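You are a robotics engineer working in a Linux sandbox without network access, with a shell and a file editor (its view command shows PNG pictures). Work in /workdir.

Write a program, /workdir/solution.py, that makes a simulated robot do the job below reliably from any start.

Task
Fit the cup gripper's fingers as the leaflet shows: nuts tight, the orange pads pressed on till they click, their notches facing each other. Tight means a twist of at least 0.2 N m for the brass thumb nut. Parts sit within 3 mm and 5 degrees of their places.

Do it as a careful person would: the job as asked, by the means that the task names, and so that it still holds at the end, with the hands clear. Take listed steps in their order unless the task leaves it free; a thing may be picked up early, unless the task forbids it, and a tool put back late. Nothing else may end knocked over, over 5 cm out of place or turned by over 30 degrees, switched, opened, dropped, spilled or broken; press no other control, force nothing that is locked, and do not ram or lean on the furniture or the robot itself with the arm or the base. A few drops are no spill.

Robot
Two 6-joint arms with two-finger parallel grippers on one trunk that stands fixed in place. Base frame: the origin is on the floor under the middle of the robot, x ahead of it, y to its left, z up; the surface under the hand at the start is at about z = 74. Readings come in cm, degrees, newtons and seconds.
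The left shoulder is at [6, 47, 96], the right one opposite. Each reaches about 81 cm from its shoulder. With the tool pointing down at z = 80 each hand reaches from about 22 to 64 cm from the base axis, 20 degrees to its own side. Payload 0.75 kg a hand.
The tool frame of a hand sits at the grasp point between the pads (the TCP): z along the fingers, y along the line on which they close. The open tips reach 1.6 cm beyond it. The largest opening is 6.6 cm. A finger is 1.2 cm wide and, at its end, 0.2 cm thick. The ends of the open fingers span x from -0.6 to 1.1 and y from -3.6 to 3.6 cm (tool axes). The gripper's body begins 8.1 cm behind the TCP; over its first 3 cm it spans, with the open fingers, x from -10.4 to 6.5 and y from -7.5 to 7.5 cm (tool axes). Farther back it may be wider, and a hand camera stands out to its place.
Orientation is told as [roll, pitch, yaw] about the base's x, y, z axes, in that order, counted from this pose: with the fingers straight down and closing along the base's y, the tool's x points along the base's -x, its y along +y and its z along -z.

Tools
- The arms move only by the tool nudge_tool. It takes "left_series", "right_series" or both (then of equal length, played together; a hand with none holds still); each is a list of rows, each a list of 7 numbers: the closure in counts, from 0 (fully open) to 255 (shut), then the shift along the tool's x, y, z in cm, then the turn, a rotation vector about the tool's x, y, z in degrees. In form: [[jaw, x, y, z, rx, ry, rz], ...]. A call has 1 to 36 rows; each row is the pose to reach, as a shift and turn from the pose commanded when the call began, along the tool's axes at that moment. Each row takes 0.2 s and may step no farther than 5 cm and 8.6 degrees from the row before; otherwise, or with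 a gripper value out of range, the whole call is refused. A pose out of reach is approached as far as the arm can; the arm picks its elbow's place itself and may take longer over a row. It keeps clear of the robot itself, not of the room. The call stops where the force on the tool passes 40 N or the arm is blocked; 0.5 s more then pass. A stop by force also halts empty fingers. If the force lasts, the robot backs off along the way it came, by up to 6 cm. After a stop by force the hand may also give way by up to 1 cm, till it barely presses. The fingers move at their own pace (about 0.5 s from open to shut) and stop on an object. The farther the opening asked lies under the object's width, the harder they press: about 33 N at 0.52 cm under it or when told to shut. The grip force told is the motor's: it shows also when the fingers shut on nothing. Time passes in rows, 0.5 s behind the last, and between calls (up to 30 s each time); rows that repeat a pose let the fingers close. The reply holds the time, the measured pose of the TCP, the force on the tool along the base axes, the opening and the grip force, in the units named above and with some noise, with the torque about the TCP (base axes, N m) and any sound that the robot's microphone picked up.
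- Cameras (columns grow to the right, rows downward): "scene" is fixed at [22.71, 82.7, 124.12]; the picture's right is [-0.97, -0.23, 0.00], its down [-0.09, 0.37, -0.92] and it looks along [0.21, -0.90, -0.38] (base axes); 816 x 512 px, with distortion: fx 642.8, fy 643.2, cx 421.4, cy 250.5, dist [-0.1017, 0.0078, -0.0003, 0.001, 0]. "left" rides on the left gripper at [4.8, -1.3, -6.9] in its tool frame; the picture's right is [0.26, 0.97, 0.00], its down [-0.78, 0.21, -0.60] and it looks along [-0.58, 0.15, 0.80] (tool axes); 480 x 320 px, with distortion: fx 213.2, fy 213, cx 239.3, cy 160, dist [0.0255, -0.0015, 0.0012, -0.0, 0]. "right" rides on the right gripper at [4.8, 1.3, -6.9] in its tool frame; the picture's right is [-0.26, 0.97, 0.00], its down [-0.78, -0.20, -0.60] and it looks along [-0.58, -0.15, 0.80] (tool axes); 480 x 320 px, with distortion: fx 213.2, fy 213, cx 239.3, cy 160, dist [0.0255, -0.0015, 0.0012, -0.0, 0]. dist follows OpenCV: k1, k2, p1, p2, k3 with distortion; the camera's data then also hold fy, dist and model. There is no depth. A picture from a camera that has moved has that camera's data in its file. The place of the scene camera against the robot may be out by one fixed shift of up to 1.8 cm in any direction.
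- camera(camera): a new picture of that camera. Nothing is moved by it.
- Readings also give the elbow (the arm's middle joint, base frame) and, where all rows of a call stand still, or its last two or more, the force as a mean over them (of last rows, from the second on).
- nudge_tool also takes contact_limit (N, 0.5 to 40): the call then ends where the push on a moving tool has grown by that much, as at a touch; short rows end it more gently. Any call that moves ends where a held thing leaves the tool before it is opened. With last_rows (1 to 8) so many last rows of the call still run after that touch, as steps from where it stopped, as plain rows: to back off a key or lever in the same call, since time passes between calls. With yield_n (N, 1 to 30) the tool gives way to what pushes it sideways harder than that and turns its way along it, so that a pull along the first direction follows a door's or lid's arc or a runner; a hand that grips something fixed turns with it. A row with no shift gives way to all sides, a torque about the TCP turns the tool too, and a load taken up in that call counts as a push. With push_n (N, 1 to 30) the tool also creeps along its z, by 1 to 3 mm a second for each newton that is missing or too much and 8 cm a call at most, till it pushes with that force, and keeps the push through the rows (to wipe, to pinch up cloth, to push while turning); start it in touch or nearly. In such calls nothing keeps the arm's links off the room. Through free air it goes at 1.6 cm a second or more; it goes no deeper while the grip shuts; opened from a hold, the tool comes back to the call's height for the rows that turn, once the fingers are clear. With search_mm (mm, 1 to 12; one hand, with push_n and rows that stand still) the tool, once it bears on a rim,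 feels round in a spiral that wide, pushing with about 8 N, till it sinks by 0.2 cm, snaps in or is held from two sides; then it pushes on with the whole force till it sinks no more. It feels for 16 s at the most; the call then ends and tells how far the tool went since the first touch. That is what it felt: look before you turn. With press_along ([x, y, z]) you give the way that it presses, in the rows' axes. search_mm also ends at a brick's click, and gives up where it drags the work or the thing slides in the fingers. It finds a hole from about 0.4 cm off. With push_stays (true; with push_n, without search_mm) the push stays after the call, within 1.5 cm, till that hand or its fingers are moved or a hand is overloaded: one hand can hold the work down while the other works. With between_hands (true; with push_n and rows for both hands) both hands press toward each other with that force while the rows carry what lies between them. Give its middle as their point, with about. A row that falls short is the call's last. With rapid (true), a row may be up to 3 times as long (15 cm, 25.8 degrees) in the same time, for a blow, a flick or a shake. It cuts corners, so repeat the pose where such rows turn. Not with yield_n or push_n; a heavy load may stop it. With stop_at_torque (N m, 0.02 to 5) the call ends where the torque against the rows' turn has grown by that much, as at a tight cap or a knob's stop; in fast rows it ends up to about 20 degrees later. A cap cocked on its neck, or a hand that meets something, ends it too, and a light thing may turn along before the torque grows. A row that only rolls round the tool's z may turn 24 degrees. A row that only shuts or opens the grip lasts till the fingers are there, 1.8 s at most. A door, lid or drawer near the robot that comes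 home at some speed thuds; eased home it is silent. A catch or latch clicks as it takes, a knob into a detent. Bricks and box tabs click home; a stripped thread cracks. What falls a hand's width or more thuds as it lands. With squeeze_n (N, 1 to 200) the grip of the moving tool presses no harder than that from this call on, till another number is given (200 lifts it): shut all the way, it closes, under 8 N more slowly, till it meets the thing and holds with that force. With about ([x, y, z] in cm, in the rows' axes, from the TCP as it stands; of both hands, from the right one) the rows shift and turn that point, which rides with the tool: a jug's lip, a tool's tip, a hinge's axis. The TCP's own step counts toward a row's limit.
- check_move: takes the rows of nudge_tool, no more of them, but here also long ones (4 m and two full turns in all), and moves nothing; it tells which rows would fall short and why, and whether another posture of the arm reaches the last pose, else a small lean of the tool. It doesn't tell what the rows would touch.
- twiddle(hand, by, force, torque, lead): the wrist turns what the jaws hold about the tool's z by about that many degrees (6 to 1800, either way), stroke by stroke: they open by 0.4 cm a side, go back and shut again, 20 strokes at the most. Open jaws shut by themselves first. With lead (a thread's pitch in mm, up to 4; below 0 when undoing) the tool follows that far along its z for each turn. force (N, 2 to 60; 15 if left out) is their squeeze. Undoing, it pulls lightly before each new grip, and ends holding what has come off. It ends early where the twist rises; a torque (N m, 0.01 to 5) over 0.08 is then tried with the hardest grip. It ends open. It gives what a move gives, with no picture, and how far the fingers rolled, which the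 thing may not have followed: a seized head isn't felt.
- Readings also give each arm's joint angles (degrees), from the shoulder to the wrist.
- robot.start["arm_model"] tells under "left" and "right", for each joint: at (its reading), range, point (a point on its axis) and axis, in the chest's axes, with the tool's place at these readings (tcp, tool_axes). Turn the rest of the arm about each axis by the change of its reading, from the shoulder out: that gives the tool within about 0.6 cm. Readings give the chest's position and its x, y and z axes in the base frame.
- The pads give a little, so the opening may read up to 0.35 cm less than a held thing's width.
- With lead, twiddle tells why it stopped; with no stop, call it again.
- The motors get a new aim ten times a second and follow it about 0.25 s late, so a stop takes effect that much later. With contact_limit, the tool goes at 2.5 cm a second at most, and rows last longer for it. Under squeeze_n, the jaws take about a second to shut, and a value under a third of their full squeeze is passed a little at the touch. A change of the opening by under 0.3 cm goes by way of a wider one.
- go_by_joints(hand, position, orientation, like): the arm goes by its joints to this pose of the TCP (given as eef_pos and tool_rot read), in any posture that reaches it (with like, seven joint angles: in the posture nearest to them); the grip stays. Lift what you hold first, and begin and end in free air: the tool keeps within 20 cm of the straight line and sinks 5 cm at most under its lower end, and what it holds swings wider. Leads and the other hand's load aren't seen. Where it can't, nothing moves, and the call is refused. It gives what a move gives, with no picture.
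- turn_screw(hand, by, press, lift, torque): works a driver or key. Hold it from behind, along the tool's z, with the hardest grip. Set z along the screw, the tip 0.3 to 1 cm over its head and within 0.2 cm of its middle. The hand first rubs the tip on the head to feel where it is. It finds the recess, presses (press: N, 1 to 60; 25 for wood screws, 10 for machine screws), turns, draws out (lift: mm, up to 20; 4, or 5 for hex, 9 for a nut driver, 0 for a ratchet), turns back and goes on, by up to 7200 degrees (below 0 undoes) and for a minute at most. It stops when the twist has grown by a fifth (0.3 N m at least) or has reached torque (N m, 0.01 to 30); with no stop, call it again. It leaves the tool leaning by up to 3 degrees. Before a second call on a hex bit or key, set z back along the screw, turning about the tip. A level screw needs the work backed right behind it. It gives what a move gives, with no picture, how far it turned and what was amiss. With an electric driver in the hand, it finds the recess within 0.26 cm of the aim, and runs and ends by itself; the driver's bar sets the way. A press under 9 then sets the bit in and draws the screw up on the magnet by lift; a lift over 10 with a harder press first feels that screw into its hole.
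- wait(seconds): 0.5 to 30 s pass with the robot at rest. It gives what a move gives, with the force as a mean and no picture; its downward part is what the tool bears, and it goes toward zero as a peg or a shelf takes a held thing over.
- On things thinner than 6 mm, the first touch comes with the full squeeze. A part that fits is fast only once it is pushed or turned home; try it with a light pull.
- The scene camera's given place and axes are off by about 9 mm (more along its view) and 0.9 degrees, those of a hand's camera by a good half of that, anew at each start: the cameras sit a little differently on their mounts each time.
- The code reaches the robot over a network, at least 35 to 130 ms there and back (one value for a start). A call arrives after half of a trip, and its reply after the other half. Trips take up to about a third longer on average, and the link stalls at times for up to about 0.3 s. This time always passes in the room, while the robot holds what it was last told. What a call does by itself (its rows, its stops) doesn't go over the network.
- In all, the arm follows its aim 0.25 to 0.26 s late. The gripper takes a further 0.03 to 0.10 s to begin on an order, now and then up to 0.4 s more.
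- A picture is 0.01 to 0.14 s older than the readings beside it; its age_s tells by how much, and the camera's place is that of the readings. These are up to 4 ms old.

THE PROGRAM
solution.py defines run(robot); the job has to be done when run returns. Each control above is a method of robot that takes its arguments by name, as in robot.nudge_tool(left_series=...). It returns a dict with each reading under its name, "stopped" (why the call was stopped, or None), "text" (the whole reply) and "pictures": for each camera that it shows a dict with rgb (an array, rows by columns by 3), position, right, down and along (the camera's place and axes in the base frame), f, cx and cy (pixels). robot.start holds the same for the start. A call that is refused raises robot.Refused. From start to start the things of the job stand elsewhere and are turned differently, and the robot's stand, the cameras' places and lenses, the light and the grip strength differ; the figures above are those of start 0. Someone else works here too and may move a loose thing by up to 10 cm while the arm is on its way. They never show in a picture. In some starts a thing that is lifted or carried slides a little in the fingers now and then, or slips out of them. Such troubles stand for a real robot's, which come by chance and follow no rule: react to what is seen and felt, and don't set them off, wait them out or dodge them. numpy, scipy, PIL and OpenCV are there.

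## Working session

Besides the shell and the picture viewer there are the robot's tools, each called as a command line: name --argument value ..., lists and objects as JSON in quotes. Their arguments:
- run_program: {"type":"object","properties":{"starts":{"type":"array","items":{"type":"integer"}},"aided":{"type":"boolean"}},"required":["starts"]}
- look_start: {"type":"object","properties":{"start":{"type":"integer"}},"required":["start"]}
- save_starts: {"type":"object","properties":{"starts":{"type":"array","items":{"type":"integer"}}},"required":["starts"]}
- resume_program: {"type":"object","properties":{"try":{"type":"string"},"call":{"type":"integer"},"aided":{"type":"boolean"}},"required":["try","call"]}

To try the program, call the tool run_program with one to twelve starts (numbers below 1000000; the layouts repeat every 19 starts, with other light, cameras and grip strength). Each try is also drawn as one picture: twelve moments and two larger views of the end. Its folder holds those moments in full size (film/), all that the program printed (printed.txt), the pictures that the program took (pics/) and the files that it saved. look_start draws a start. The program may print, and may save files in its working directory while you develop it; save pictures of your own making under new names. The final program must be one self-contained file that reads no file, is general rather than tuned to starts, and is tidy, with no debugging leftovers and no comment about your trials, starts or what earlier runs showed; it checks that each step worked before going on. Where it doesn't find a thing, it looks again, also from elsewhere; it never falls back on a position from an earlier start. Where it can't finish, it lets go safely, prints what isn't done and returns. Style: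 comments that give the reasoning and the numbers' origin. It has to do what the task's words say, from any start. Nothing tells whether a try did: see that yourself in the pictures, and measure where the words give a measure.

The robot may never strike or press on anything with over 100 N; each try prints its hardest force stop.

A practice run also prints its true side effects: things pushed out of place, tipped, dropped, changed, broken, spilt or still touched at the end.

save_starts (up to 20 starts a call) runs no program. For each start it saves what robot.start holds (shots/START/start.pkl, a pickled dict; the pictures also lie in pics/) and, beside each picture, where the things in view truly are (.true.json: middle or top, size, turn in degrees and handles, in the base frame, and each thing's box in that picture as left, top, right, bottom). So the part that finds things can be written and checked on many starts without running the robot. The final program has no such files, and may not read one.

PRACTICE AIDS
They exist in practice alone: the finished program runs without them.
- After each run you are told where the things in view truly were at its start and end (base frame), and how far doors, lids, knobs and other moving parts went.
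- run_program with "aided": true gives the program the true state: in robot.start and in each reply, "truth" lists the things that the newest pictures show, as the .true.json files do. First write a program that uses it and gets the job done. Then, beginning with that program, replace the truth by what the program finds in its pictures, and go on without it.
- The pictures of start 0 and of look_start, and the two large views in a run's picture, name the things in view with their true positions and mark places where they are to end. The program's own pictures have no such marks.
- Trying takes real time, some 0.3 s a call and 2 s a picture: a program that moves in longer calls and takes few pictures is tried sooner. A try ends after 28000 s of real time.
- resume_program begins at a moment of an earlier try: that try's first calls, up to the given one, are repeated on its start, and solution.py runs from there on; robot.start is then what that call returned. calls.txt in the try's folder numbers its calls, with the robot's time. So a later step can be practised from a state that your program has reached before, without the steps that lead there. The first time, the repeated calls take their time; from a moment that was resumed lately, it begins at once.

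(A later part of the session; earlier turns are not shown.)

```bash
cd /workdir; cat src/g_grips.py
```

```text
# ------------------------------------------------------------------------------- planning grips

# Where each kind can be pinched: the point, the axis along which the jaws close, the width, and
# how much less deep than usual the fingers reach, which lets them take a lying dowel off the table.
PINCHES = {"dowel": [((0, 0, 3.6), Y, 1.2, 0), ((0, 0, 3.6), Y, 1.2, 0.38)],
           "nut": [((0, 0, 1.1), Y, 2.66, 0)],
           "pad": [((0.3, 0, 1.8), Y, 3.4, 0), ((0.5, 0, 1.5), Z, 3.0, 0)],
           "finger": [((POST_X, 0, 5.3), X, 1.4, 0), ((POST_X, 0, 5.3), Y, 3.2, 0), ((0.8, 0, 0.95), Y, 3.2, 0)]}
# Pinches that will do for getting a part out of a corner: a finger's tang and toe, a pad's cheeks.
SPARE_PINCHES = {"finger": [((POST_X, 0, 7.3), X, 0.78), ((POST_X, 0, 7.3), Y, 2.0), ((4.0, 0, 0.8), Y, 3.2)],
                 "pad": [((0, 1.45, 1.8), X, 3.0), ((0, -1.45, 1.8), X, 3.0)]}
AJAR = 1.3  # how much wider than a thing the jaws are opened; the hand may be 0.3 off either way
BACK = 5.0  # from how far back along its own axis the tool comes in
NOTCH = 7.5 * DEG  # the step between the grips that are tried
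TURN_ROUND = np.arange(48) * NOTCH

Grips = collections.namedtuple("Grips", "holds widths points costs")
Move = collections.namedtuple("Move", "cost hand thing twin hold width opening point stations squaring")
NO_MOVE = Move(np.inf, *[None] * 9)


@functools.lru_cache(None)
def grips(kind):
    """Tool poses in the thing's frame, from all round each pinch and with the camera on either side.
    The fingers must stay clear of the thing but for their tips."""
    found = []
    for point, axis, width, short in PINCHES[kind]:
        frame = shift(*point) @ {X: spin(Z, np.pi / 2), Y: np.eye(4), Z: spin(X, np.pi / 2)}[axis]
        angles, rolls = np.meshgrid(TURN_ROUND, (0, np.pi))
        holds = frame @ spin(Y, angles.ravel()) @ spin(Z, rolls.ravel()) @ shift(-TIP_X, 0, -PAD_Z - short)
        clear = np.min([clearance(shape, holds, SHAPES[kind], np.eye(4)) - gap for shape, gap in
                        ((jaws(width + 1), 0.3), (PALMS["left"], 0.8), (PALMS["right"], 0.8))], axis=0)
        found += [(hold, width, point, 2 * short) for hold in holds[clear > 0]]
    return Grips(*map(np.array, zip(*found)))


def twins(kind, pose):
    """Changes of a thing's frame that come to the same; a round thing's first has its y level."""
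    if kind not in ROUND:
        return np.eye(4)[None]
    turns = spin(Z, np.arctan2(pose[2, 1], pose[2, 0]) + np.arange(0, 360, 15) * DEG)
    lies = kind == "dowel" and pose[2, 2] < 0.5  # then either end will do
    return np.vstack([turns, turns @ shift(z=DOWEL_LENGTH) @ spin(Y, np.pi)]) if lies else turns


def cheapest(moves):
    return min(moves, key=lambda move: move.cost)


class Planner:
    """Finds the cheapest way to bring a part to its seat. A cost of about 1 is a comfortable grip.

    Each arm reaches only some of the table and of the seats, and a grip that suits the one place
    may not suit the other. The part is then set down at a station on the table and gripped anew.
    """

    RELAY = 3.0  # the cost of setting a part down and picking it up again, besides the two poses

    def __init__(self, cell):
        self.cell, self.map = cell, cell.map
        self.caprice = 0.0  # random costs, raised after failures so that another grip gets its turn

    def effort(self, hand, tools):
        """How awkward the tool poses are for an arm and its camera; infinite out of its reach."""
        joints = self.map.joints(hand, tools)
        spare = np.minimum(joints - JOINT_LOW, JOINT_HIGH - joints).min(-1)
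        lean = np.arccos(-tools[..., 2, 2].clip(-1, 1))
        view = np.arccos(-(tools @ self.map.frames[hand, "mount"])[..., 2, 2].clip(-1, 1))
        cost = (np.maximum(1 - spare / (20 * DEG), 0) + (lean / (45 * DEG)) ** 2
                + (np.maximum(view - 45 * DEG, 0) / (30 * DEG)) ** 2 + 0.1 * abs(joints[..., 5]))
        return np.where(spare > 0, cost, np.inf)

    def costs(self, hand, thing, tools, widths, rise, wanted=True, lenient=False):
        """The costs of tool poses, given as a row for each grip. The jaws have to close level, the
        hand has to be clear on its way in, and in reach up to rise above. A plan that is already
        under way is judged leniently."""
        costs, give = np.full(tools.shape[:2], np.inf), 0.2 * lenient
        live = ((abs(tools[..., 2, 1]) < 0.12) | lenient) & (tools[..., 2, 2] < give - 0.4) & np.reshape(wanted, (-1, 1))
        costs[live] = np.maximum(self.effort(hand, tools[live]), self.effort(hand, shift(z=rise - 5 * give) @ tools[live]))
        for width, back in itertools.product(set(widths), (0, BACK + 1)):
            live = np.isfinite(costs) & (widths == width)[:, None]
            if live.any():
                poses = tools[live] @ shift(z=-back)
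                tips = self.cell.gaps(jaws(width + AJAR), poses, [thing], TABLE - 0.1)  # they may brush the table
                palm = self.cell.gaps(PALMS[hand], poses, [thing])
                clear = (tips > 0.1 - give) & (palm > 0.6 - give) & np.isfinite(self.effort(hand, poses))
                costs[live] += np.where(clear, np.maximum(0.7 - tips, 0) + np.maximum(2 - palm, 0), np.inf)
        return costs

    def at(self, hand, thing, pose, rise):
        """For each grip, the least cost of having a thing at a pose."""
        holds, widths, _, extra = grips(thing.kind)
        tools = pose @ twins(thing.kind, pose)[None] @ holds[:, None]
        return self.costs(hand, thing, tools, widths, rise).min(1) + extra

    def pick_up(self, hand, thing, onward, stations):
        """The best first move with a hand, given what each grip costs from there on, and where it leads."""
        (holds, widths, points, extra), pose = grips(thing.kind), self.map.pose(thing)
        changes = twins(thing.kind, pose)
        costs = self.costs(hand, thing, pose @ changes[None] @ holds[:, None], widths, 2.5, np.isfinite(onward))
        costs += (onward + extra + self.caprice * self.cell.random.random(len(holds)))[:, None]
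        grip, twin = np.unravel_index(costs.argmin(), costs.shape)
        return Move(costs[grip, twin], hand, thing, changes[twin], holds[grip], widths[grip], widths[grip] + AJAR,
                    points[grip], stations[grip], np.zeros(3))

    def room(self, hand, thing, tools, opening):
        """The least gap that the hand has to other things, at each tool pose and on the way to it."""
        return np.min([self.cell.gaps(shape, tools @ shift(z=-back), [thing], floor) for back in (0, 2.5, BACK)
                       for shape, floor in ((jaws(opening), TABLE - 0.4), (PALMS[hand], TABLE))], axis=0)

    def askew(self, hand, thing, point, axis, width):
        """The roomiest grip near a pinch with the jaws up to 35 degrees out of square. Many are drawn
        at random, and the best ones varied further."""
        pose, random, opening = self.map.pose(thing), self.cell.random, width + 1.5 * AJAR
        pinches = invert(pose) @ hanging(*random.uniform((-np.pi, 0, -np.pi), (np.pi, 65 * DEG, np.pi), (100000, 3)).T)
        pinches[:, :3, 3], move = point, NO_MOVE
        for step in (0.3, 0.2, 0.1, 0.05):
            points, closing, holds = pinches[:, :3, 3], pinches[:, :3, 1], pinches @ shift(-TIP_X, 0, -PAD_Z)
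            square = unit(closing * (1, 1, 0)) if thing.kind in ROUND else np.sign(closing) * np.eye(3)[axis]
            skew = np.arccos((closing * square).sum(1).clip(0, 1))
            live = np.flatnonzero((skew < 35 * DEG) & within_reach(self.map.joints(hand, pose @ holds)))[:3000]
            # Both fingertips have to pass the part when open, and to come to lie well on it when shut.
            across = (width / 2 - 0.3) / np.cos(skew[live, None]) * closing[live]
            live = live[np.maximum(*[thing.shape.distance(points[live] + way) for way in (across, -across)]) < -0.22]
            live = live[clearance(jaws(opening), holds[live], thing.shape, np.eye(4)) > 0.25]
            if not len(live):
                break
            room = self.room(hand, thing, pose @ holds[live], opening)
            costs = skew[live] - np.minimum(room, 1.2) + 10 * (room < 0.2)
            best, live = live[costs.argmin()], live[np.argsort(costs)[:30]]
            if costs.min() < 5:
                squaring = skew[best] * unit(np.cross(square[best], closing[best]))
                move = Move(costs.min(), hand, thing, np.eye(4), holds[best], width, opening, points[best], None, squaring)
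            jitter = random.normal(0, step, (20 * len(live), 6)) * (1, 0, 1, 0.3, 0.3, 0.3)
            pinches = np.vstack([pinches[live], pinches[live.repeat(20)] @ twist(jitter)])
        return move

    def stations(self, thing, faces):
        """Poses for setting a thing down on the faces, turned all ways, on four roomy spots between
        the robot and the body."""
        x = self.map.middle(self.cell.body)[0]
        spots, chosen = table_grid(x - 22, x - 9, -22, 22, 1.5), []
        room = np.min([shape.distance(place(invert(pose), spots + UP)) for shape, pose in self.cell.standing([thing])], axis=0)
        merits = np.minimum(room, 9) - 0.15 * abs(spots[:, 1]) - 0.15 * np.maximum(spots[:, 0] - 33, 0)
        for _ in range(4):
            chosen.append(spots[merits.argmax()])
            merits[length(spots - chosen[-1]) < 6] = -np.inf
        poses = np.array([shift(*spot) @ spin(Z, turn * DEG) @ face for spot in chosen for face in faces
                          for turn in ([0] if thing.kind in ROUND and abs(face[2, 2]) > 0.9 else range(0, 360, 30))])
        gaps = self.cell.gaps(thing.shape, poses, [thing], 0)
        return poses[gaps >= min(1.2, gaps.max())]

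    def relays(self, thing):
        """The stations, and for each hand what each grip costs at each of them. A thing only gets
        laid on another face while it isn't upright."""
        upright = self.map.pose(thing)[2, 2] > 0.9 or thing.kind == "dowel"
        stations = self.stations(thing, rests(thing.kind)[:1 if upright else None])
        return stations, {hand: np.array([self.at(hand, thing, pose, 2.5) for pose in stations]) for hand in HANDS}

    def direct(self, thing, finish, stations=None):
        """The best move straight to a seat, or to the stations; finish holds each hand's costs there."""
        return cheapest(self.pick_up(hand, thing, costs, [stations] * len(costs)) for hand, costs in finish.items())

    def roundabout(self, thing, finish):
        """The first move of the best way by up to three stations, found backwards from the seat."""
        (stations, there), onward = self.relays(thing), dict(finish)
        leads = {hand: np.full(len(finish[hand]), -1) for hand in HANDS}
        for _ in range(3):
            values = self.RELAY + np.min([(there[hand] + onward[hand]).min(1) for hand in HANDS], axis=0)
            for hand in HANDS:
                via = there[hand] + values[:, None]
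                leads[hand] = np.where(via.min(0) < onward[hand], via.argmin(0), leads[hand])
                onward[hand] = np.minimum(via.min(0), onward[hand])
        return cheapest(self.pick_up(hand, thing, onward[hand], [stations[[i]] if i >= 0 else None for i in leads[hand]])
                        for hand in HANDS)

    def cornered(self, thing):
        return np.isinf(self.direct(thing, dict.fromkeys(HANDS, np.zeros(len(grips(thing.kind).holds)))).cost)

    def fetch(self, thing):
        """The best move that merely gets a part out to where it is easy to grip; a square one if there is any."""
        stations, there = self.relays(thing)
        ease = np.min([costs.min(1) for costs in there.values()], axis=0)
        easy = ease <= ease.min() + 0.7
        move = self.direct(thing, {hand: costs[easy].min(0) for hand, costs in there.items()}, stations[easy])
        if np.isinf(move.cost):
            pinches = [pinch[:3] for pinch in PINCHES[thing.kind] if not pinch[3]] + SPARE_PINCHES.get(thing.kind, [])
            move = cheapest(self.askew(hand, thing, *pinch) for hand in HANDS for pinch in pinches)
        return move._replace(stations=stations[easy])

    def moves(self, things, seats, rise):
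        """Yields moves and the sides that they are for, the best first. Cornered parts are fetched while
        there is most room. The parts are shared out between the free seats so as to need fewest
        relays, and the harder seat is served first. In the last resort, parts in the way are cleared."""
        yield from ((self.fetch(thing), None) for thing in things if self.cornered(thing))
        finishes = {(thing, side): {hand: self.at(hand, thing, seat, rise) for hand in HANDS}
                    for thing in things for side, seat in seats.items()}
        moves = {pair: self.direct(pair[0], finish) for pair, finish in finishes.items()}
        sides = sorted(seats, key=lambda side: -min(costs.min() for costs in finishes[things[0], side].values()))
        order = min(itertools.permutations(things), key=lambda order: sum(
            min(moves[pair].cost, 3 * self.RELAY) for pair in zip(order, sides)))
        for pair in itertools.product(order, sides):
            easy = moves[pair].cost < min(costs.min() for costs in finishes[pair].values()) + self.RELAY + 2
            yield moves[pair] if easy else self.roundabout(pair[0], finishes[pair]), pair[1]
        yield from ((self.fetch(thing), None) for thing in things if not self.cornered(thing))
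        for _, other in sorted(((length(self.map.middle(other) - self.map.middle(things[0])), other) for other in
                                self.cell.loose() if other not in things), key=lambda pair: pair[0])[:2]:
            yield self.fetch(other), None

    def plan(self, things, seats, rise):
        for move, side in self.moves(things, seats, rise):
            if np.isfinite(move.cost):
                return move, side
        raise Trouble("no %s can be brought to its place" % things[0].kind)

    def best_pose(self, thing, poses, rise):
        """The pose, or twin of one, that is best for a thing as it truly sits in the hand; None if none will do."""
        poses = np.vstack([pose @ twins(thing.kind, pose) for pose in poses])
        width = np.array([self.cell.arms[thing.holder].opening])
        costs = self.costs(thing.holder, thing, poses[None] @ invert(self.map.frames[thing]), width, rise, lenient=True)[0]
        return poses[costs.argmin()] if np.isfinite(costs.min()) else None

    def landing(self, thing, planned):
        """Where to set down what is held: as planned; else upright, on another face, or as it hangs."""
        faces, hangs = rests(thing.kind), spin(Y, np.pi) @ twist(untwist(self.map.frames[thing]) * (0, 0, 0, 1, 1, 1))
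        others = (self.stations(thing, group) for group in (faces[:1], faces[1:], [resting(thing.kind, hangs)]))
        for stations in itertools.chain([planned], others):
            if stations is not None and (pose := self.best_pose(thing, stations, 2.5)) is not None:
                return pose
        raise Trouble("the %s can't be set down as it is held" % thing.kind)

    def swing(self, nut, seat):
        """The hand for the longest clockwise turn of a nut, and its tool poses in the seat's frame,
        a notch apart. It leans as far as it must to reach; leaning makes the whole arm swing."""
        holds, widths, _, _ = grips("nut")
        chosen = (holds[:, 2, 2] < -0.6) & (holds[:, 0, 2] > -0.01)
        tools = spin(Z, -TURN_ROUND)[None] @ holds[chosen, None]
        best = (-np.inf,)
        for hand in HANDS:
            costs = self.costs(hand, nut, seat @ tools, widths[chosen], 1.0)
            for row, fine in zip(tools, np.isfinite(costs)):
                for first in np.flatnonzero(fine & ~np.roll(fine, 1)):
                    count = np.roll(fine, -first).argmin()
                    merit = count * NOTCH - 1.5 * np.arccos(-row[0, 2, 2].clip(-1, 1))
                    if count >= 8 and merit > best[0]:
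                        best = merit, hand, np.roll(row, -first, 0)[1:min(count - 1, 42)]
        if len(best) == 1:
            raise Trouble("no hand has room to turn the nut")
        return best[1:]
```

```bash
cd /workdir; cat src/h_job.py
```

```text
# -------------------------------------------------------------------------------------- the job

SIDES = (1, -1)  # along the body's rail

# Heights of a part over its seat: where it can first touch, below which it can't fall off any more,
# and where it stops sliding. The nut slides down the stud's plain end to the start of the thread.
Way = collections.namedtuple("Way", "mouth safe end")
WAYS = {"dowel": Way(1.6, 0.8, 0.0), "finger": Way(3.35, 2.0, 0.0), "nut": Way(2.15, 1.25, 0.85), "pad": Way(1.45, 0.6, 0.0)}
PITCH, THREAD_TURNS = 0.125, 6  # the stud is M8, and its thread takes the nut down by 0.75
TWIST = 0.2  # N m, from the task
SNUG = 0.15  # N m; more than a running nut takes, and less than the jaws slip at


class Job:
    def __init__(self, robot):
        self.cell = Cell(robot)
        self.map, self.arms, self.planner = self.cell.map, self.cell.arms, Planner(self.cell)
        self.done = []  # (kind, side)
        self.doubts = []  # what could not be checked
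        self.searches, self.turns = collections.Counter(), collections.Counter()

    def fitted(self, kind, side):
        return next((thing for thing in self.cell.things(kind) if thing.side == side), None)

    def seat(self, kind, side):
        """A part's place as the leaflet shows it: the fingers' posts and the pads' notches face inwards."""
        if kind == "pad":
            return self.map.pose(self.fitted("finger", side)) @ shift(POST_X - SOCKET_X, 0, POST_TOP)
        finger = self.map.pose(self.cell.body) @ spin(Z, side * np.pi / 2) @ shift(HOLE_Y - DOWEL_HOLE_X, 0, JAW_TOP)
        return finger @ {"dowel": shift(DOWEL_HOLE_X, 0, -HOLE_DEPTH), "finger": np.eye(4), "nut": shift(STUD_HOLE_X, 0, FOOT)}[kind]

    def offset(self, thing, pose):
        """How far a thing is beside a pose, how far above it, and how far it is turned from it."""
        way = untwist(invert(pose) @ self.map.pose(thing))
        tilt = np.arccos(min(pose[:3, 2] @ self.map.pose(thing)[:3, 2], 1))
        return length(way[:2]), way[2], tilt if thing.kind in ROUND else length(way[3:])

    # ---- picking up

    def sight(self, hand, thing):
        """Makes sure that a thing is where the map has it, if need be from elsewhere. Returns the first picture."""
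        picture = self.cell.look(hand)
        if not thing.sight and not self.cell.confirm(thing):
            self.cell.forget(thing)
            raise Trouble("the %s is not where it was" % thing.kind)
        return picture

    def watch(self, hand, thing):
        """Looks again on the way in: someone may have moved the thing, or one beside it."""
        self.cell.look(hand)
        gone = [other for other in self.map.things if other.kind in STOCK and not other.side and other.sight is False
                and length(self.map.middle(other) - self.map.middle(thing)) < 14]
        if gone:
            self.draw_back(hand)
            for other in gone:
                if not self.cell.confirm(other):
                    self.cell.forget(other)
            raise Trouble("something may have been moved")

    def pick(self, move):
        cell, hand, thing, arm = self.cell, move.hand, move.thing, self.arms[move.hand]

        def aim(back):
            return self.map.pose(thing) @ move.twin @ move.hold @ shift(z=-back)

        def room():
            return self.planner.room(hand, thing, aim(0)[None], move.opening)[0]

        self.map.target, planned = thing, room()
        if arm.opening < move.opening or planned < 1.5:
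            arm.set_jaws(move.opening)
        cell.go(hand, aim(BACK))
        self.map.loosen(thing, 0.1, 0.02, 0.1 * DEG, 1 * DEG)
        if self.map.rethink(thing, [self.sight(hand, thing)], 6):
            raise Trouble("the %s lies another way round" % thing.kind)
        if room() < min(planned - 0.3, 0.4):
            raise Trouble("the %s has been moved" % thing.kind)
        if length(cell.tool(hand)[:3, 3] - aim(BACK)[:3, 3]) > 2:
            cell.go(hand, aim(BACK))
        if abs(arm.opening - move.opening) > 0.2:
            arm.set_jaws(move.opening)
        cell.straight(hand, aim(3))
        self.watch(hand, thing)
        for _ in range(3):
            cell.straight(hand, aim(0), 0.7)
            self.watch(hand, thing)
            if (abs(place(invert(aim(0)), cell.tool(hand)[None, :3, 3])[0]) < (0.17, 0.25, 0.2)).all():
                break
        arm.set_jaws(0)
        self.map.moved(hand, arm.joints)
        skew, pivot = length(move.squaring), shift(*move.point)
        if not -0.45 < arm.opening - move.width < 0.25 + 2.5 * skew:  # the pads give by up to 0.35
            raise Trouble("the grip on the %s missed" % thing.kind)
        # The jaws centre the part, and square it up by some share that the next picture will tell.
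        half = np.r_[0, 0, 0, move.squaring / 2]
        held = invert(cell.tool(hand)) @ self.map.pose(thing) @ move.twin @ pivot @ twist(half) @ invert(pivot)
        held[1, 3] -= place(held, [move.point])[0, 1]
        self.map.put_in_hand(thing, hand, held, 0.1 + skew / 2, 1 * DEG + skew / 4)
        self.map.admit(thing, pivot, np.outer(half, half))
        self.draw_back(hand, 2.5, 0.0)
        self.draw_back(hand, 1.0, 2.0)
        self.check_hold(thing)

    def still_held(self, thing):
        """Finds a part in the fingers anew, since it may have slid."""
        self.map.loosen_held(thing, 0.04, 0.2 * DEG)
        self.cell.look(thing.holder)
        return thing.sight is not False

    def check_hold(self, thing):
        if not self.still_held(thing):
            self.map.loosen_held(thing, 0.6, 20 * DEG)
            if not self.still_held(thing):
                raise Trouble("the %s is not in the fingers as it was" % thing.kind)

    # ---- setting down

    def aim(self, thing, pose, height):
        return shift(z=height) @ pose @ invert(self.map.frames[thing])

    def draw_back(self, hand, up=1.0, back=BACK):
        """Moves a hand up, and back along its own axis, as far as it reaches."""
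        for share in (1, 0.6, 0.3):
            tool = shift(z=share * up) @ self.cell.tool(hand) @ shift(z=-share * back)
            if within_reach(self.map.joints(hand, tool), SLACK):
                return self.cell.straight(hand, tool)

    def let_go(self, thing, pose, *looseness):
        hand, arm = thing.holder, self.arms[thing.holder]
        arm.relax()
        arm.set_jaws(arm.opening + AJAR)
        self.map.put(thing, pose, *looseness)
        self.draw_back(hand)
        self.sight(hand, thing)

    def set_down(self, thing, stations=None):
        """Lowers a thing until the table bears it."""
        hand, pose = thing.holder, self.planner.landing(thing, stations)
        self.cell.go(hand, self.aim(thing, pose, 3.0))
        self.still_held(thing)
        self.cell.straight(hand, self.aim(thing, pose, 0.7))
        self.cell.straight(hand, self.aim(thing, pose, -0.45), 0.25, free=False)
        self.let_go(thing, pose, 0.25, 0.03, 0.3 * DEG, 3 * DEG)

    def slide_home(self, thing, goal, end):
        """Lowers a part by steps. The arm is a spring of about 8 N a centimetre, so falling short
        means a touch; the part is then stirred in ever wider circles until it drops in."""
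        stalls = 0
        while stalls < 3 and (height := self.offset(thing, goal())[1]) > end + 0.25:
            depth = max(height - (0.65 if stalls else 0.8), end - 0.5)
            if stalls:
                share = np.linspace(0, 1, 25)
                radius, angle = 0.25 * stalls * np.sin(np.pi * share), 4 * np.pi * share
                tools = shift(radius * np.cos(angle), radius * np.sin(angle)) @ self.aim(thing, goal(), depth)
            else:
                tools = self.aim(thing, goal(), np.linspace(height, depth, 4)[1:])
            self.cell.trace(thing.holder, tools, free=False)
            stalls = stalls + 1 if self.offset(thing, goal())[1] > height - 0.25 else 0

    def snap_on(self, pad, goal):
        """Presses a pad on, with up to about 25 N, until it clicks. If no click is heard, a light
        pull tells whether it is fast."""
        for depth in (0.6, 1.2, 2.0, 2.8):
            if "snap" in self.arms[pad.holder].sounds:
                return True
            self.cell.trace(pad.holder, self.aim(pad, goal(), np.array([0.4, 0.2, 0]) - depth), free=False)
        if "snap" in self.arms[pad.holder].sounds:
            return True
        self.cell.straight(pad.holder, self.aim(pad, goal(), 0.9), 0.3, free=False)
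        return self.offset(pad, goal())[1] < 0.35

    def insert(self, thing, side):
        """Lines a part up over its seat, with both in the same picture, and puts it on."""
        cell, hand, kind, way = self.cell, thing.holder, thing.kind, WAYS[thing.kind]
        pose = self.planner.best_pose(thing, [self.seat(kind, side)], way.mouth + 1)
        if pose is None:
            raise Trouble("the %s can't be put on as it is held" % kind)
        turn = invert(self.seat(kind, side)) @ pose

        def goal():
            return self.seat(kind, side) @ turn

        cell.go(hand, self.aim(thing, goal(), way.mouth + 1) @ shift(z=-BACK + 1))
        for _ in range(3):
            self.check_hold(thing)
            for tries, height in enumerate((1.0, 0.6, 0.45, 0.45)):
                cell.straight(hand, self.aim(thing, goal(), way.mouth + height), 0.7)
                self.check_hold(thing)
                if tries and self.offset(thing, goal())[0] < 0.1:
                    break
            self.arms[hand].sounds = ""
            self.slide_home(thing, goal, way.end)
            self.still_held(thing)
            height = self.offset(thing, goal())[1]
            if height < way.safe and (kind != "pad" or self.snap_on(thing, goal)):
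                break
            cell.straight(hand, shift(z=way.mouth + 1 - height) @ cell.tool(hand), 0.5)
        else:
            raise Trouble("the %s doesn't go on" % kind)
        # What was carried all the way down stays there; what is let go higher up has to be seen to drop.
        down = kind == "pad" or height < way.end + 0.3
        self.let_go(thing, shift(z=way.end) @ goal(), 0.07, 0.05, 0.7 * DEG, 1 * DEG)
        if not (down and self.sits(thing, side) or self.inspect(thing, side) or kind == "pad"):
            raise Trouble("the %s doesn't sit right" % kind)
        thing.side = side

    def sits(self, thing, side, height=None):
        """Whether the map has a part within the task's limits of its seat."""
        beside, above, turned = self.offset(thing, self.seat(thing.kind, side))
        return beside < 0.3 and above < (WAYS[thing.kind].end if height is None else height) + 0.3 and turned < 5 * DEG

    def inspect(self, thing, side, height=None):
        """Measures a part on its seat afresh, from two sides."""
        self.map.loosen(thing, 0.1, 0.4, 1.5 * DEG, 1.5 * DEG)
        return self.cell.confirm(thing, 2) and self.sits(thing, side, height)

    # ---- tightening

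    def stroke(self, nut, hand, tools, torque, fast):
        """Grips a nut, turns it through the tool poses while sinking with the thread, lets go and
        turns back. Returns whether the twist grew by the torque, and how many turns were made."""
        cell, arm, width = self.cell, self.arms[hand], grips("nut").widths[0]
        turns = np.arange(len(tools)) * NOTCH / (2 * np.pi)
        # The rows are as long as keeps the wrist, 21 cm up the tool, under 1.5 cm a row.
        skip = int(np.clip(1.5 / (21 * length(tools[0, :2, 2]) + 0.1) / NOTCH, 1, 3))
        step = min(skip, 2) if fast else 1

        def height():
            return max(self.offset(nut, self.seat("nut", nut.side))[1], 0)

        def poses(sinking):
            return shift(z=np.maximum(height() - sinking, 0)) @ self.seat("nut", nut.side) @ tools

        for _ in range(3):
            if length(cell.tool(hand)[:3, 3] - poses(0)[0, :3, 3]) > 0.2:
                cell.straight(hand, poses(0)[0], 0.7)
        arm.set_jaws(0)
        if abs(arm.opening - width + 0.1) > 0.35:
            raise Trouble("the grip on the nut missed")
        down = poses(PITCH * turns)
        stopped = cell.trace(hand, down[step::step], turn=(step + 0.1) * NOTCH, free=False, rapid=step > 1, stop_at_torque=torque)
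        if not stopped:
            arm.relax()
        reached = length(untwist(invert(down) @ cell.tool(hand))[:, 3:]).argmin()
        arm.set_jaws(width + AJAR)
        self.map.frames[nut] = shift(z=-min(PITCH * turns[reached], height())) @ self.map.frames[nut]
        self.map.loosen(nut, 0.02, 0.1, 0, 0)
        cell.trace(hand, poses(0)[np.r_[reached:0:-skip, 0]], turn=(skip + 0.1) * NOTCH, rapid=skip > 1)
        cell.look(hand)
        return stopped, turns[reached]

    def tighten(self, nut):
        """Runs a nut down, pulls it up in short strokes, and then tries whether it bears the twist."""
        seat = self.seat("nut", nut.side)
        hand, tools = self.planner.swing(nut, seat)
        short = tools[:6]  # jaws that slip round for longer would walk off the nut
        self.map.target = None
        self.cell.go(hand, seat @ shift(z=self.offset(nut, seat)[1]) @ tools[0] @ shift(z=-BACK))
        self.arms[hand].set_jaws(grips("nut").widths[0] + AJAR)
        self.cell.look(hand)
        for _ in range(3):
            stopped = False
            while not stopped and self.turns[nut.side] < THREAD_TURNS + 2:
                stopped, turns = self.stroke(nut, hand, tools, SNUG, fast=True)
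                self.turns[nut.side] += max(turns, 0.1)
            for _ in range(4):
                self.stroke(nut, hand, short, 2 * TWIST, fast=False)
            if firm := any(self.stroke(nut, hand, short, TWIST, fast=False)[0] for _ in range(3)):
                break
        self.draw_back(hand)
        self.sight(hand, nut)
        if not (self.sits(nut, nut.side, 0) or self.inspect(nut, nut.side, 0)):
            self.turns[nut.side] = 0
            raise Trouble("the nut is not down")
        if not firm:
            self.doubts.append("the jaws slip on a nut before they feel %g N m" % TWIST)

    # ---- the whole

    def restock(self, needed):
        """Looks for all that is missing, since it could be in the way; twice, unless it is needed now.
        A part that was lost over a seat may have dropped on to it."""
        for side in SIDES:
            if needed in self.cell.missing() and needed in self.cell.last_seen and (needed, side) not in self.done:
                seat, thing = shift(z=WAYS[needed].end) @ self.seat(needed, side), Thing(needed)
                if length((self.cell.last_seen[needed] - place(seat, [thing.shape.middle])[0])[:2]) < 2:
                    self.map.put(thing, seat, 0.1, 0.4, 1.5 * DEG, 1.5 * DEG)
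                    if not self.cell.confirm(thing, 2):
                        self.map.things.remove(thing)
        in_vain = {kind for kind in STOCK if kind != needed and self.searches[kind] >= 2}
        for _ in range(sum(STOCK.values())):  # one search may show that something else has gone too
            kind = next((kind for kind in self.cell.missing() if kind not in in_vain), None)
            if kind and not self.cell.find(kind):
                in_vain.add(kind)
                self.searches[kind] += 1

    def advance(self, kind):
        """Makes one move towards having both parts of a kind fitted."""
        self.restock(kind)
        for side in SIDES:
            if (kind, side) in self.done:
                continue
            for thing in self.cell.things(kind):
                if kind != "pad" and not self.fitted(kind, side) and self.sits(thing, side):  # a pad has to be pressed on
                    thing.side = side
            if self.fitted(kind, side):
                if kind == "nut":
                    self.tighten(self.fitted(kind, side))
                return self.done.append((kind, side))
        loose = [thing for thing in self.cell.things(kind) if not thing.side]
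        if not loose:
            raise Trouble("no %s is to be found" % kind)
        seats = {side: self.seat(kind, side) for side in SIDES if (kind, side) not in self.done}
        move, side = self.planner.plan(loose, seats, WAYS[kind].mouth + 1)
        self.pick(move)
        if move.stations is None:
            self.insert(move.thing, side)
        else:
            self.set_down(move.thing, move.stations)

    def free_hands(self):
        """After trouble: whatever is still held goes back on the table, and the hands draw back."""
        for hand, arm in self.arms.items():
            thing = self.cell.held(hand)
            if thing and arm.opening < EMPTY:
                self.cell.forget(thing)
            elif thing:
                self.draw_back(hand, 3.0, 0.0)
                self.set_down(thing)
            if arm.closure == 255:
                arm.relax()
                arm.set_jaws(arm.opening + AJAR)
            if self.cell.hand_gaps(hand, self.cell.tool(hand)[None])[0, 0] < 2:
                self.draw_back(hand)

    def work(self):
        self.cell.take_stock()
        for kind in STEPS:
            failures = moves = 0
            while any((kind, side) not in self.done for side in SIDES):
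                self.planner.caprice, moves = 0.5 * failures, moves + 1
                try:
                    self.free_hands() if failures else None
                    self.advance(kind)
                except Trouble as trouble:
                    failures += 1
                    print("Trying again, since", trouble)
                    if failures > 10:
                        raise
                if moves > 30:
                    raise Trouble("the %ss don't get any nearer to their places" % kind)

    def finish(self):
        for action in (self.free_hands, *[functools.partial(self.cell.park, hand) for hand in HANDS]):
            try:
                action()
            except Trouble as trouble:
                print("While clearing away:", trouble)
        left = ["%s (%s)" % (kind, "left" if side > 0 else "right") for kind in STEPS for side in SIDES
                if (kind, side) not in self.done]
        print("Not done: " + ", ".join(left) if left else "Done: dowels and fingers seated, nuts tightened, pads clicked on.")
        for doubt in self.doubts:
            print("Not sure:", doubt)


def run(robot):
    job = Job(robot)
    try:
        job.work()
    except Trouble as trouble:
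        print("Giving up, since", trouble)
    job.finish()
```

```bash
cd /workdir; cat dev/x10.py dev/sum.sh dev/dry.py dev/load.py; ls runs | tail -20; ls runs/026_*20 2>/dev/null | head -40
```

```text
# stress test: each part is dropped once, somewhere between lift and seat; no tightening
Job.tighten=lambda j,n:None
RNG=np.random.default_rng(); DROPS={'left':None,'count':collections.Counter()}
def _arm_drop(j,m):
    k=m.thing.kind
    DROPS['left']=None
    if DROPS['count'][k]<1+(RNG.random()<.15): DROPS['left']=RNG.uniform(3,55)
wrap(Job,'pick',_arm_drop)
_drive=Cell.drive
def drive(self,hand,path,**o):
    t=self.held(hand)
    if t and DROPS['left'] is not None:
        arm=self.arms[hand]; fine=resample(np.vstack([arm.joints,path]),1.0,3*DEG); P=self.map.tool(hand,np.vstack([arm.joints,fine]))[:,:3,3]
        d=np.cumsum(length(np.diff(P,axis=0)))
        if not o.get('free',True): d=d*0+1e9; DROPS['left']=None
        elif d[-1]>DROPS['left']:
            i=np.searchsorted(d,DROPS['left']); DROPS['left']=None; DROPS['count'][t.kind]+=1
            if i: _drive(self,hand,fine[:i+1][::-2][::-1])
            log('= DROP',tell(self.map,t)); arm.set_jaws(arm.opening+RNG.uniform(.4,1.0)); arm.set_jaws(0); raise Trouble('dropped on purpose')
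        else: DROPS['left']-=d[-1]
    return _drive(self,hand,path,**o)
Cell.drive=drive
LIMIT=2000
#!/bin/bash
# sum.sh run_start [first last] : compact story of a run
awk -v a=${2:-0} -v b=${3:-9999} '{n=substr($1,2)+0} (n>=a && n<=b)' /workdir/runs/$1/log.txt | grep -E "\] (= (${PAT:-DROP|pick|found|notfound|forget|rethink|inserted|inspect})|!! [^a]|real)" | sed -E 's/ +/ /g; s/pinch \[[^]]*\]//; s/station None/SEAT/; s/station .*/st/; s/skew 0 //; s/^\[([0-9]+) [0-9]+\] =?/\1/; s/\[ /[/g; s/([0-9]\.[0-9])[0-9]/\1/g; s/Trying again, since//' | cut -c1-${W:-150}
# kinematic dry run with perfect perception: tests planner, ways and reach
exec(open('/workdir/dev/load.py').read())
LAY=pickle.load(open('/workdir/dev/layouts.pkl','rb'))
def truth_job(s,rnd=None):
    r=type('R',(),{'Refused':KeyError})(); r.start=pickle.load(open(f'/workdir/shots/{s}/start.pkl','rb')); j=Job(r); c=j.cell
    for k,M in LAY[s]: c.map.put(c.body if k=='body' else Thing(k),M,.1,0,0,0)
    if rnd is not None:
        for h in HANDS: c.map.offsets[h]=rnd.normal(0,1,6)*np.array([.7,.5,.5,2.5,2,2.5])*DEG
    for h in HANDS: c.map.moved(h,c.arms[h].joints)
    return j
S=dict(t=0,w=0,out=[],turn=0)
def follow(self,path,stride=3.0,turn=7*DEG,free=True,**o):
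    n=len(resample(np.vstack([self.joints,path]),stride,turn)); S['t']+=.9+.2*n; self.stopped=None; self.joints=np.array(path)[-1]
    if 'stop_at_torque' in o:
        S['turn']+=len(path)*turn
        if S['turn']>6*2*np.pi: self.stopped='torque grew'
    self.sounds='snap'
Arm.follow=follow; Arm.relax=lambda s:None
def set_jaws(self,o): self.closure=round(255*(1-min(o/6.6,1))); self.opening=o or S['w']-.1; S['t']+=1.3
Arm.set_jaws=set_jaws
def look(self,cam):
    for t in self.map.things: t.sight=True
Map.rethink=lambda *a:False; Cell.look=look; Cell.take_stock=lambda s:None
lean=lambda T:np.degrees(np.arccos(-T[2,2].clip(-1,1)))
_pick=Job.pick
def pick(self,m):
    S['w']=m.width; T=self.map.pose(m.thing)@m.twin@m.hold; sk=length(m.squaring)/DEG
    S['out'].append('%s:%s %.1f %.0f%s%s%s'%(m.thing.kind[0],m.hand[0],m.cost,lean(T),'v' if T[2,0]>.05 else '',' SKEW%.0f'%sk if sk>1 else '','>' if m.stations is not None else '')); _pick(self,m)
Job.pick=pick
_st=Planner.swing
def st(self,n,s):
    h,T=_st(self,n,s); S['turn']=0; S['w']=2.66; S['out'].append('[%s %.0f %d]'%(h[0],lean(T[0]),(len(T)-1)*7.5)); return h,T
Planner.swing=st
import builtins
def print(*a):
    if not str(a[0]).startswith('Done'): S['out'].append('!! '+' '.join(map(str,a[1:] or a)))
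    if str(a[0]).startswith('Trying') and sum(o.startswith('!!') for o in S['out'])>2: raise Trouble('enough')
def go(j,name):
    S.update(t=0,out=[]); t0=time.time()
    try: j.work()
    except Trouble as e: print('GIVE UP',e)
    j.finish(); builtins.print(name,' | '.join(S['out'])[:900],'sim %.0f cpu %.0f'%(S['t'],time.time()-t0),flush=True)
if __name__=='__main__':
    for s in map(int,sys.argv[1:]): go(truth_job(s%19,np.random.default_rng(s) if s>18 else None),s)
exec(open('/workdir/dev/lib.py').read())
_h=open('/workdir/dev/old/hooks_v1.py').read(); NOW={}
exec(_h[_h.index('def thaw'):_h.index('def guarded')])
def truth_of(s):
    out=[]
    for f in glob.glob(f'/workdir/shots/{s%19}/pics/*.true.json'):
        d=json.load(open(f)); d=d['things'] if isinstance(d,dict) else d
        for t in d:
            if not any(t['name']==o['name'] and t['centre']==o['centre'] for o in out): out.append(t)
    return out
def survey_of(s):
    d=glob.glob(f'/workdir/runs/0[01][09]_start{s}')[0]; c=thaw(Cell,None,sorted(glob.glob(d+'/state_*.pkl'))[0]); pics=[]
    for v in pickle.load(open(d+'/pics.pkl','rb')):
        p=Picture.__new__(Picture); vars(p).update(v); p.rgb=np.float32(p.rgb)
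        p.develop()
        p.robot_parts=[] if p.camera=='scene' else [(jaws(6.6),invert(c.map.frames[p.camera,'mount']))]; p.pose=c.map.camera(p); pics.append(p)
    return c,pics
023_start13
024_start0
024_start11
024_start12
024_start15
024_start2
024_start4
024_start7
024_start8
025_start15
025_start2
025_start8
026_start20
026_start22
026_start24
026_start25
026_start28
026_start32
026_start35
026_start37
calls.txt
dump.pkl
film
film.png
fit_000_scene.jpg
fit_003_left.jpg
fit_005_left.jpg
fit_007_left.jpg
fit_009_left.jpg
fit_011_left.jpg
fit_013_left.jpg
fit_015_left.jpg
fit_017_left.jpg
fit_021_right.jpg
fit_023_right.jpg
fit_025_right.jpg
fit_027_right.jpg
fit_029_right.jpg
fit_032_right.jpg
fit_035_right.jpg
fit_037_right.jpg
fit_041_right.jpg
fit_049_left.jpg
fit_051_left.jpg
fit_053_left.jpg
fit_055_left.jpg
fit_060_right.jpg
fit_062_right.jpg
fit_064_right.jpg
fit_066_right.jpg
fit_068_right.jpg
fit_070_right.jpg
fit_073_right.jpg
fit_076_right.jpg
fit_079_right.jpg
fit_082_left.jpg
fit_085_left.jpg
fit_087_left.jpg
fit_091_left.jpg
fit_093_left.jpg
```

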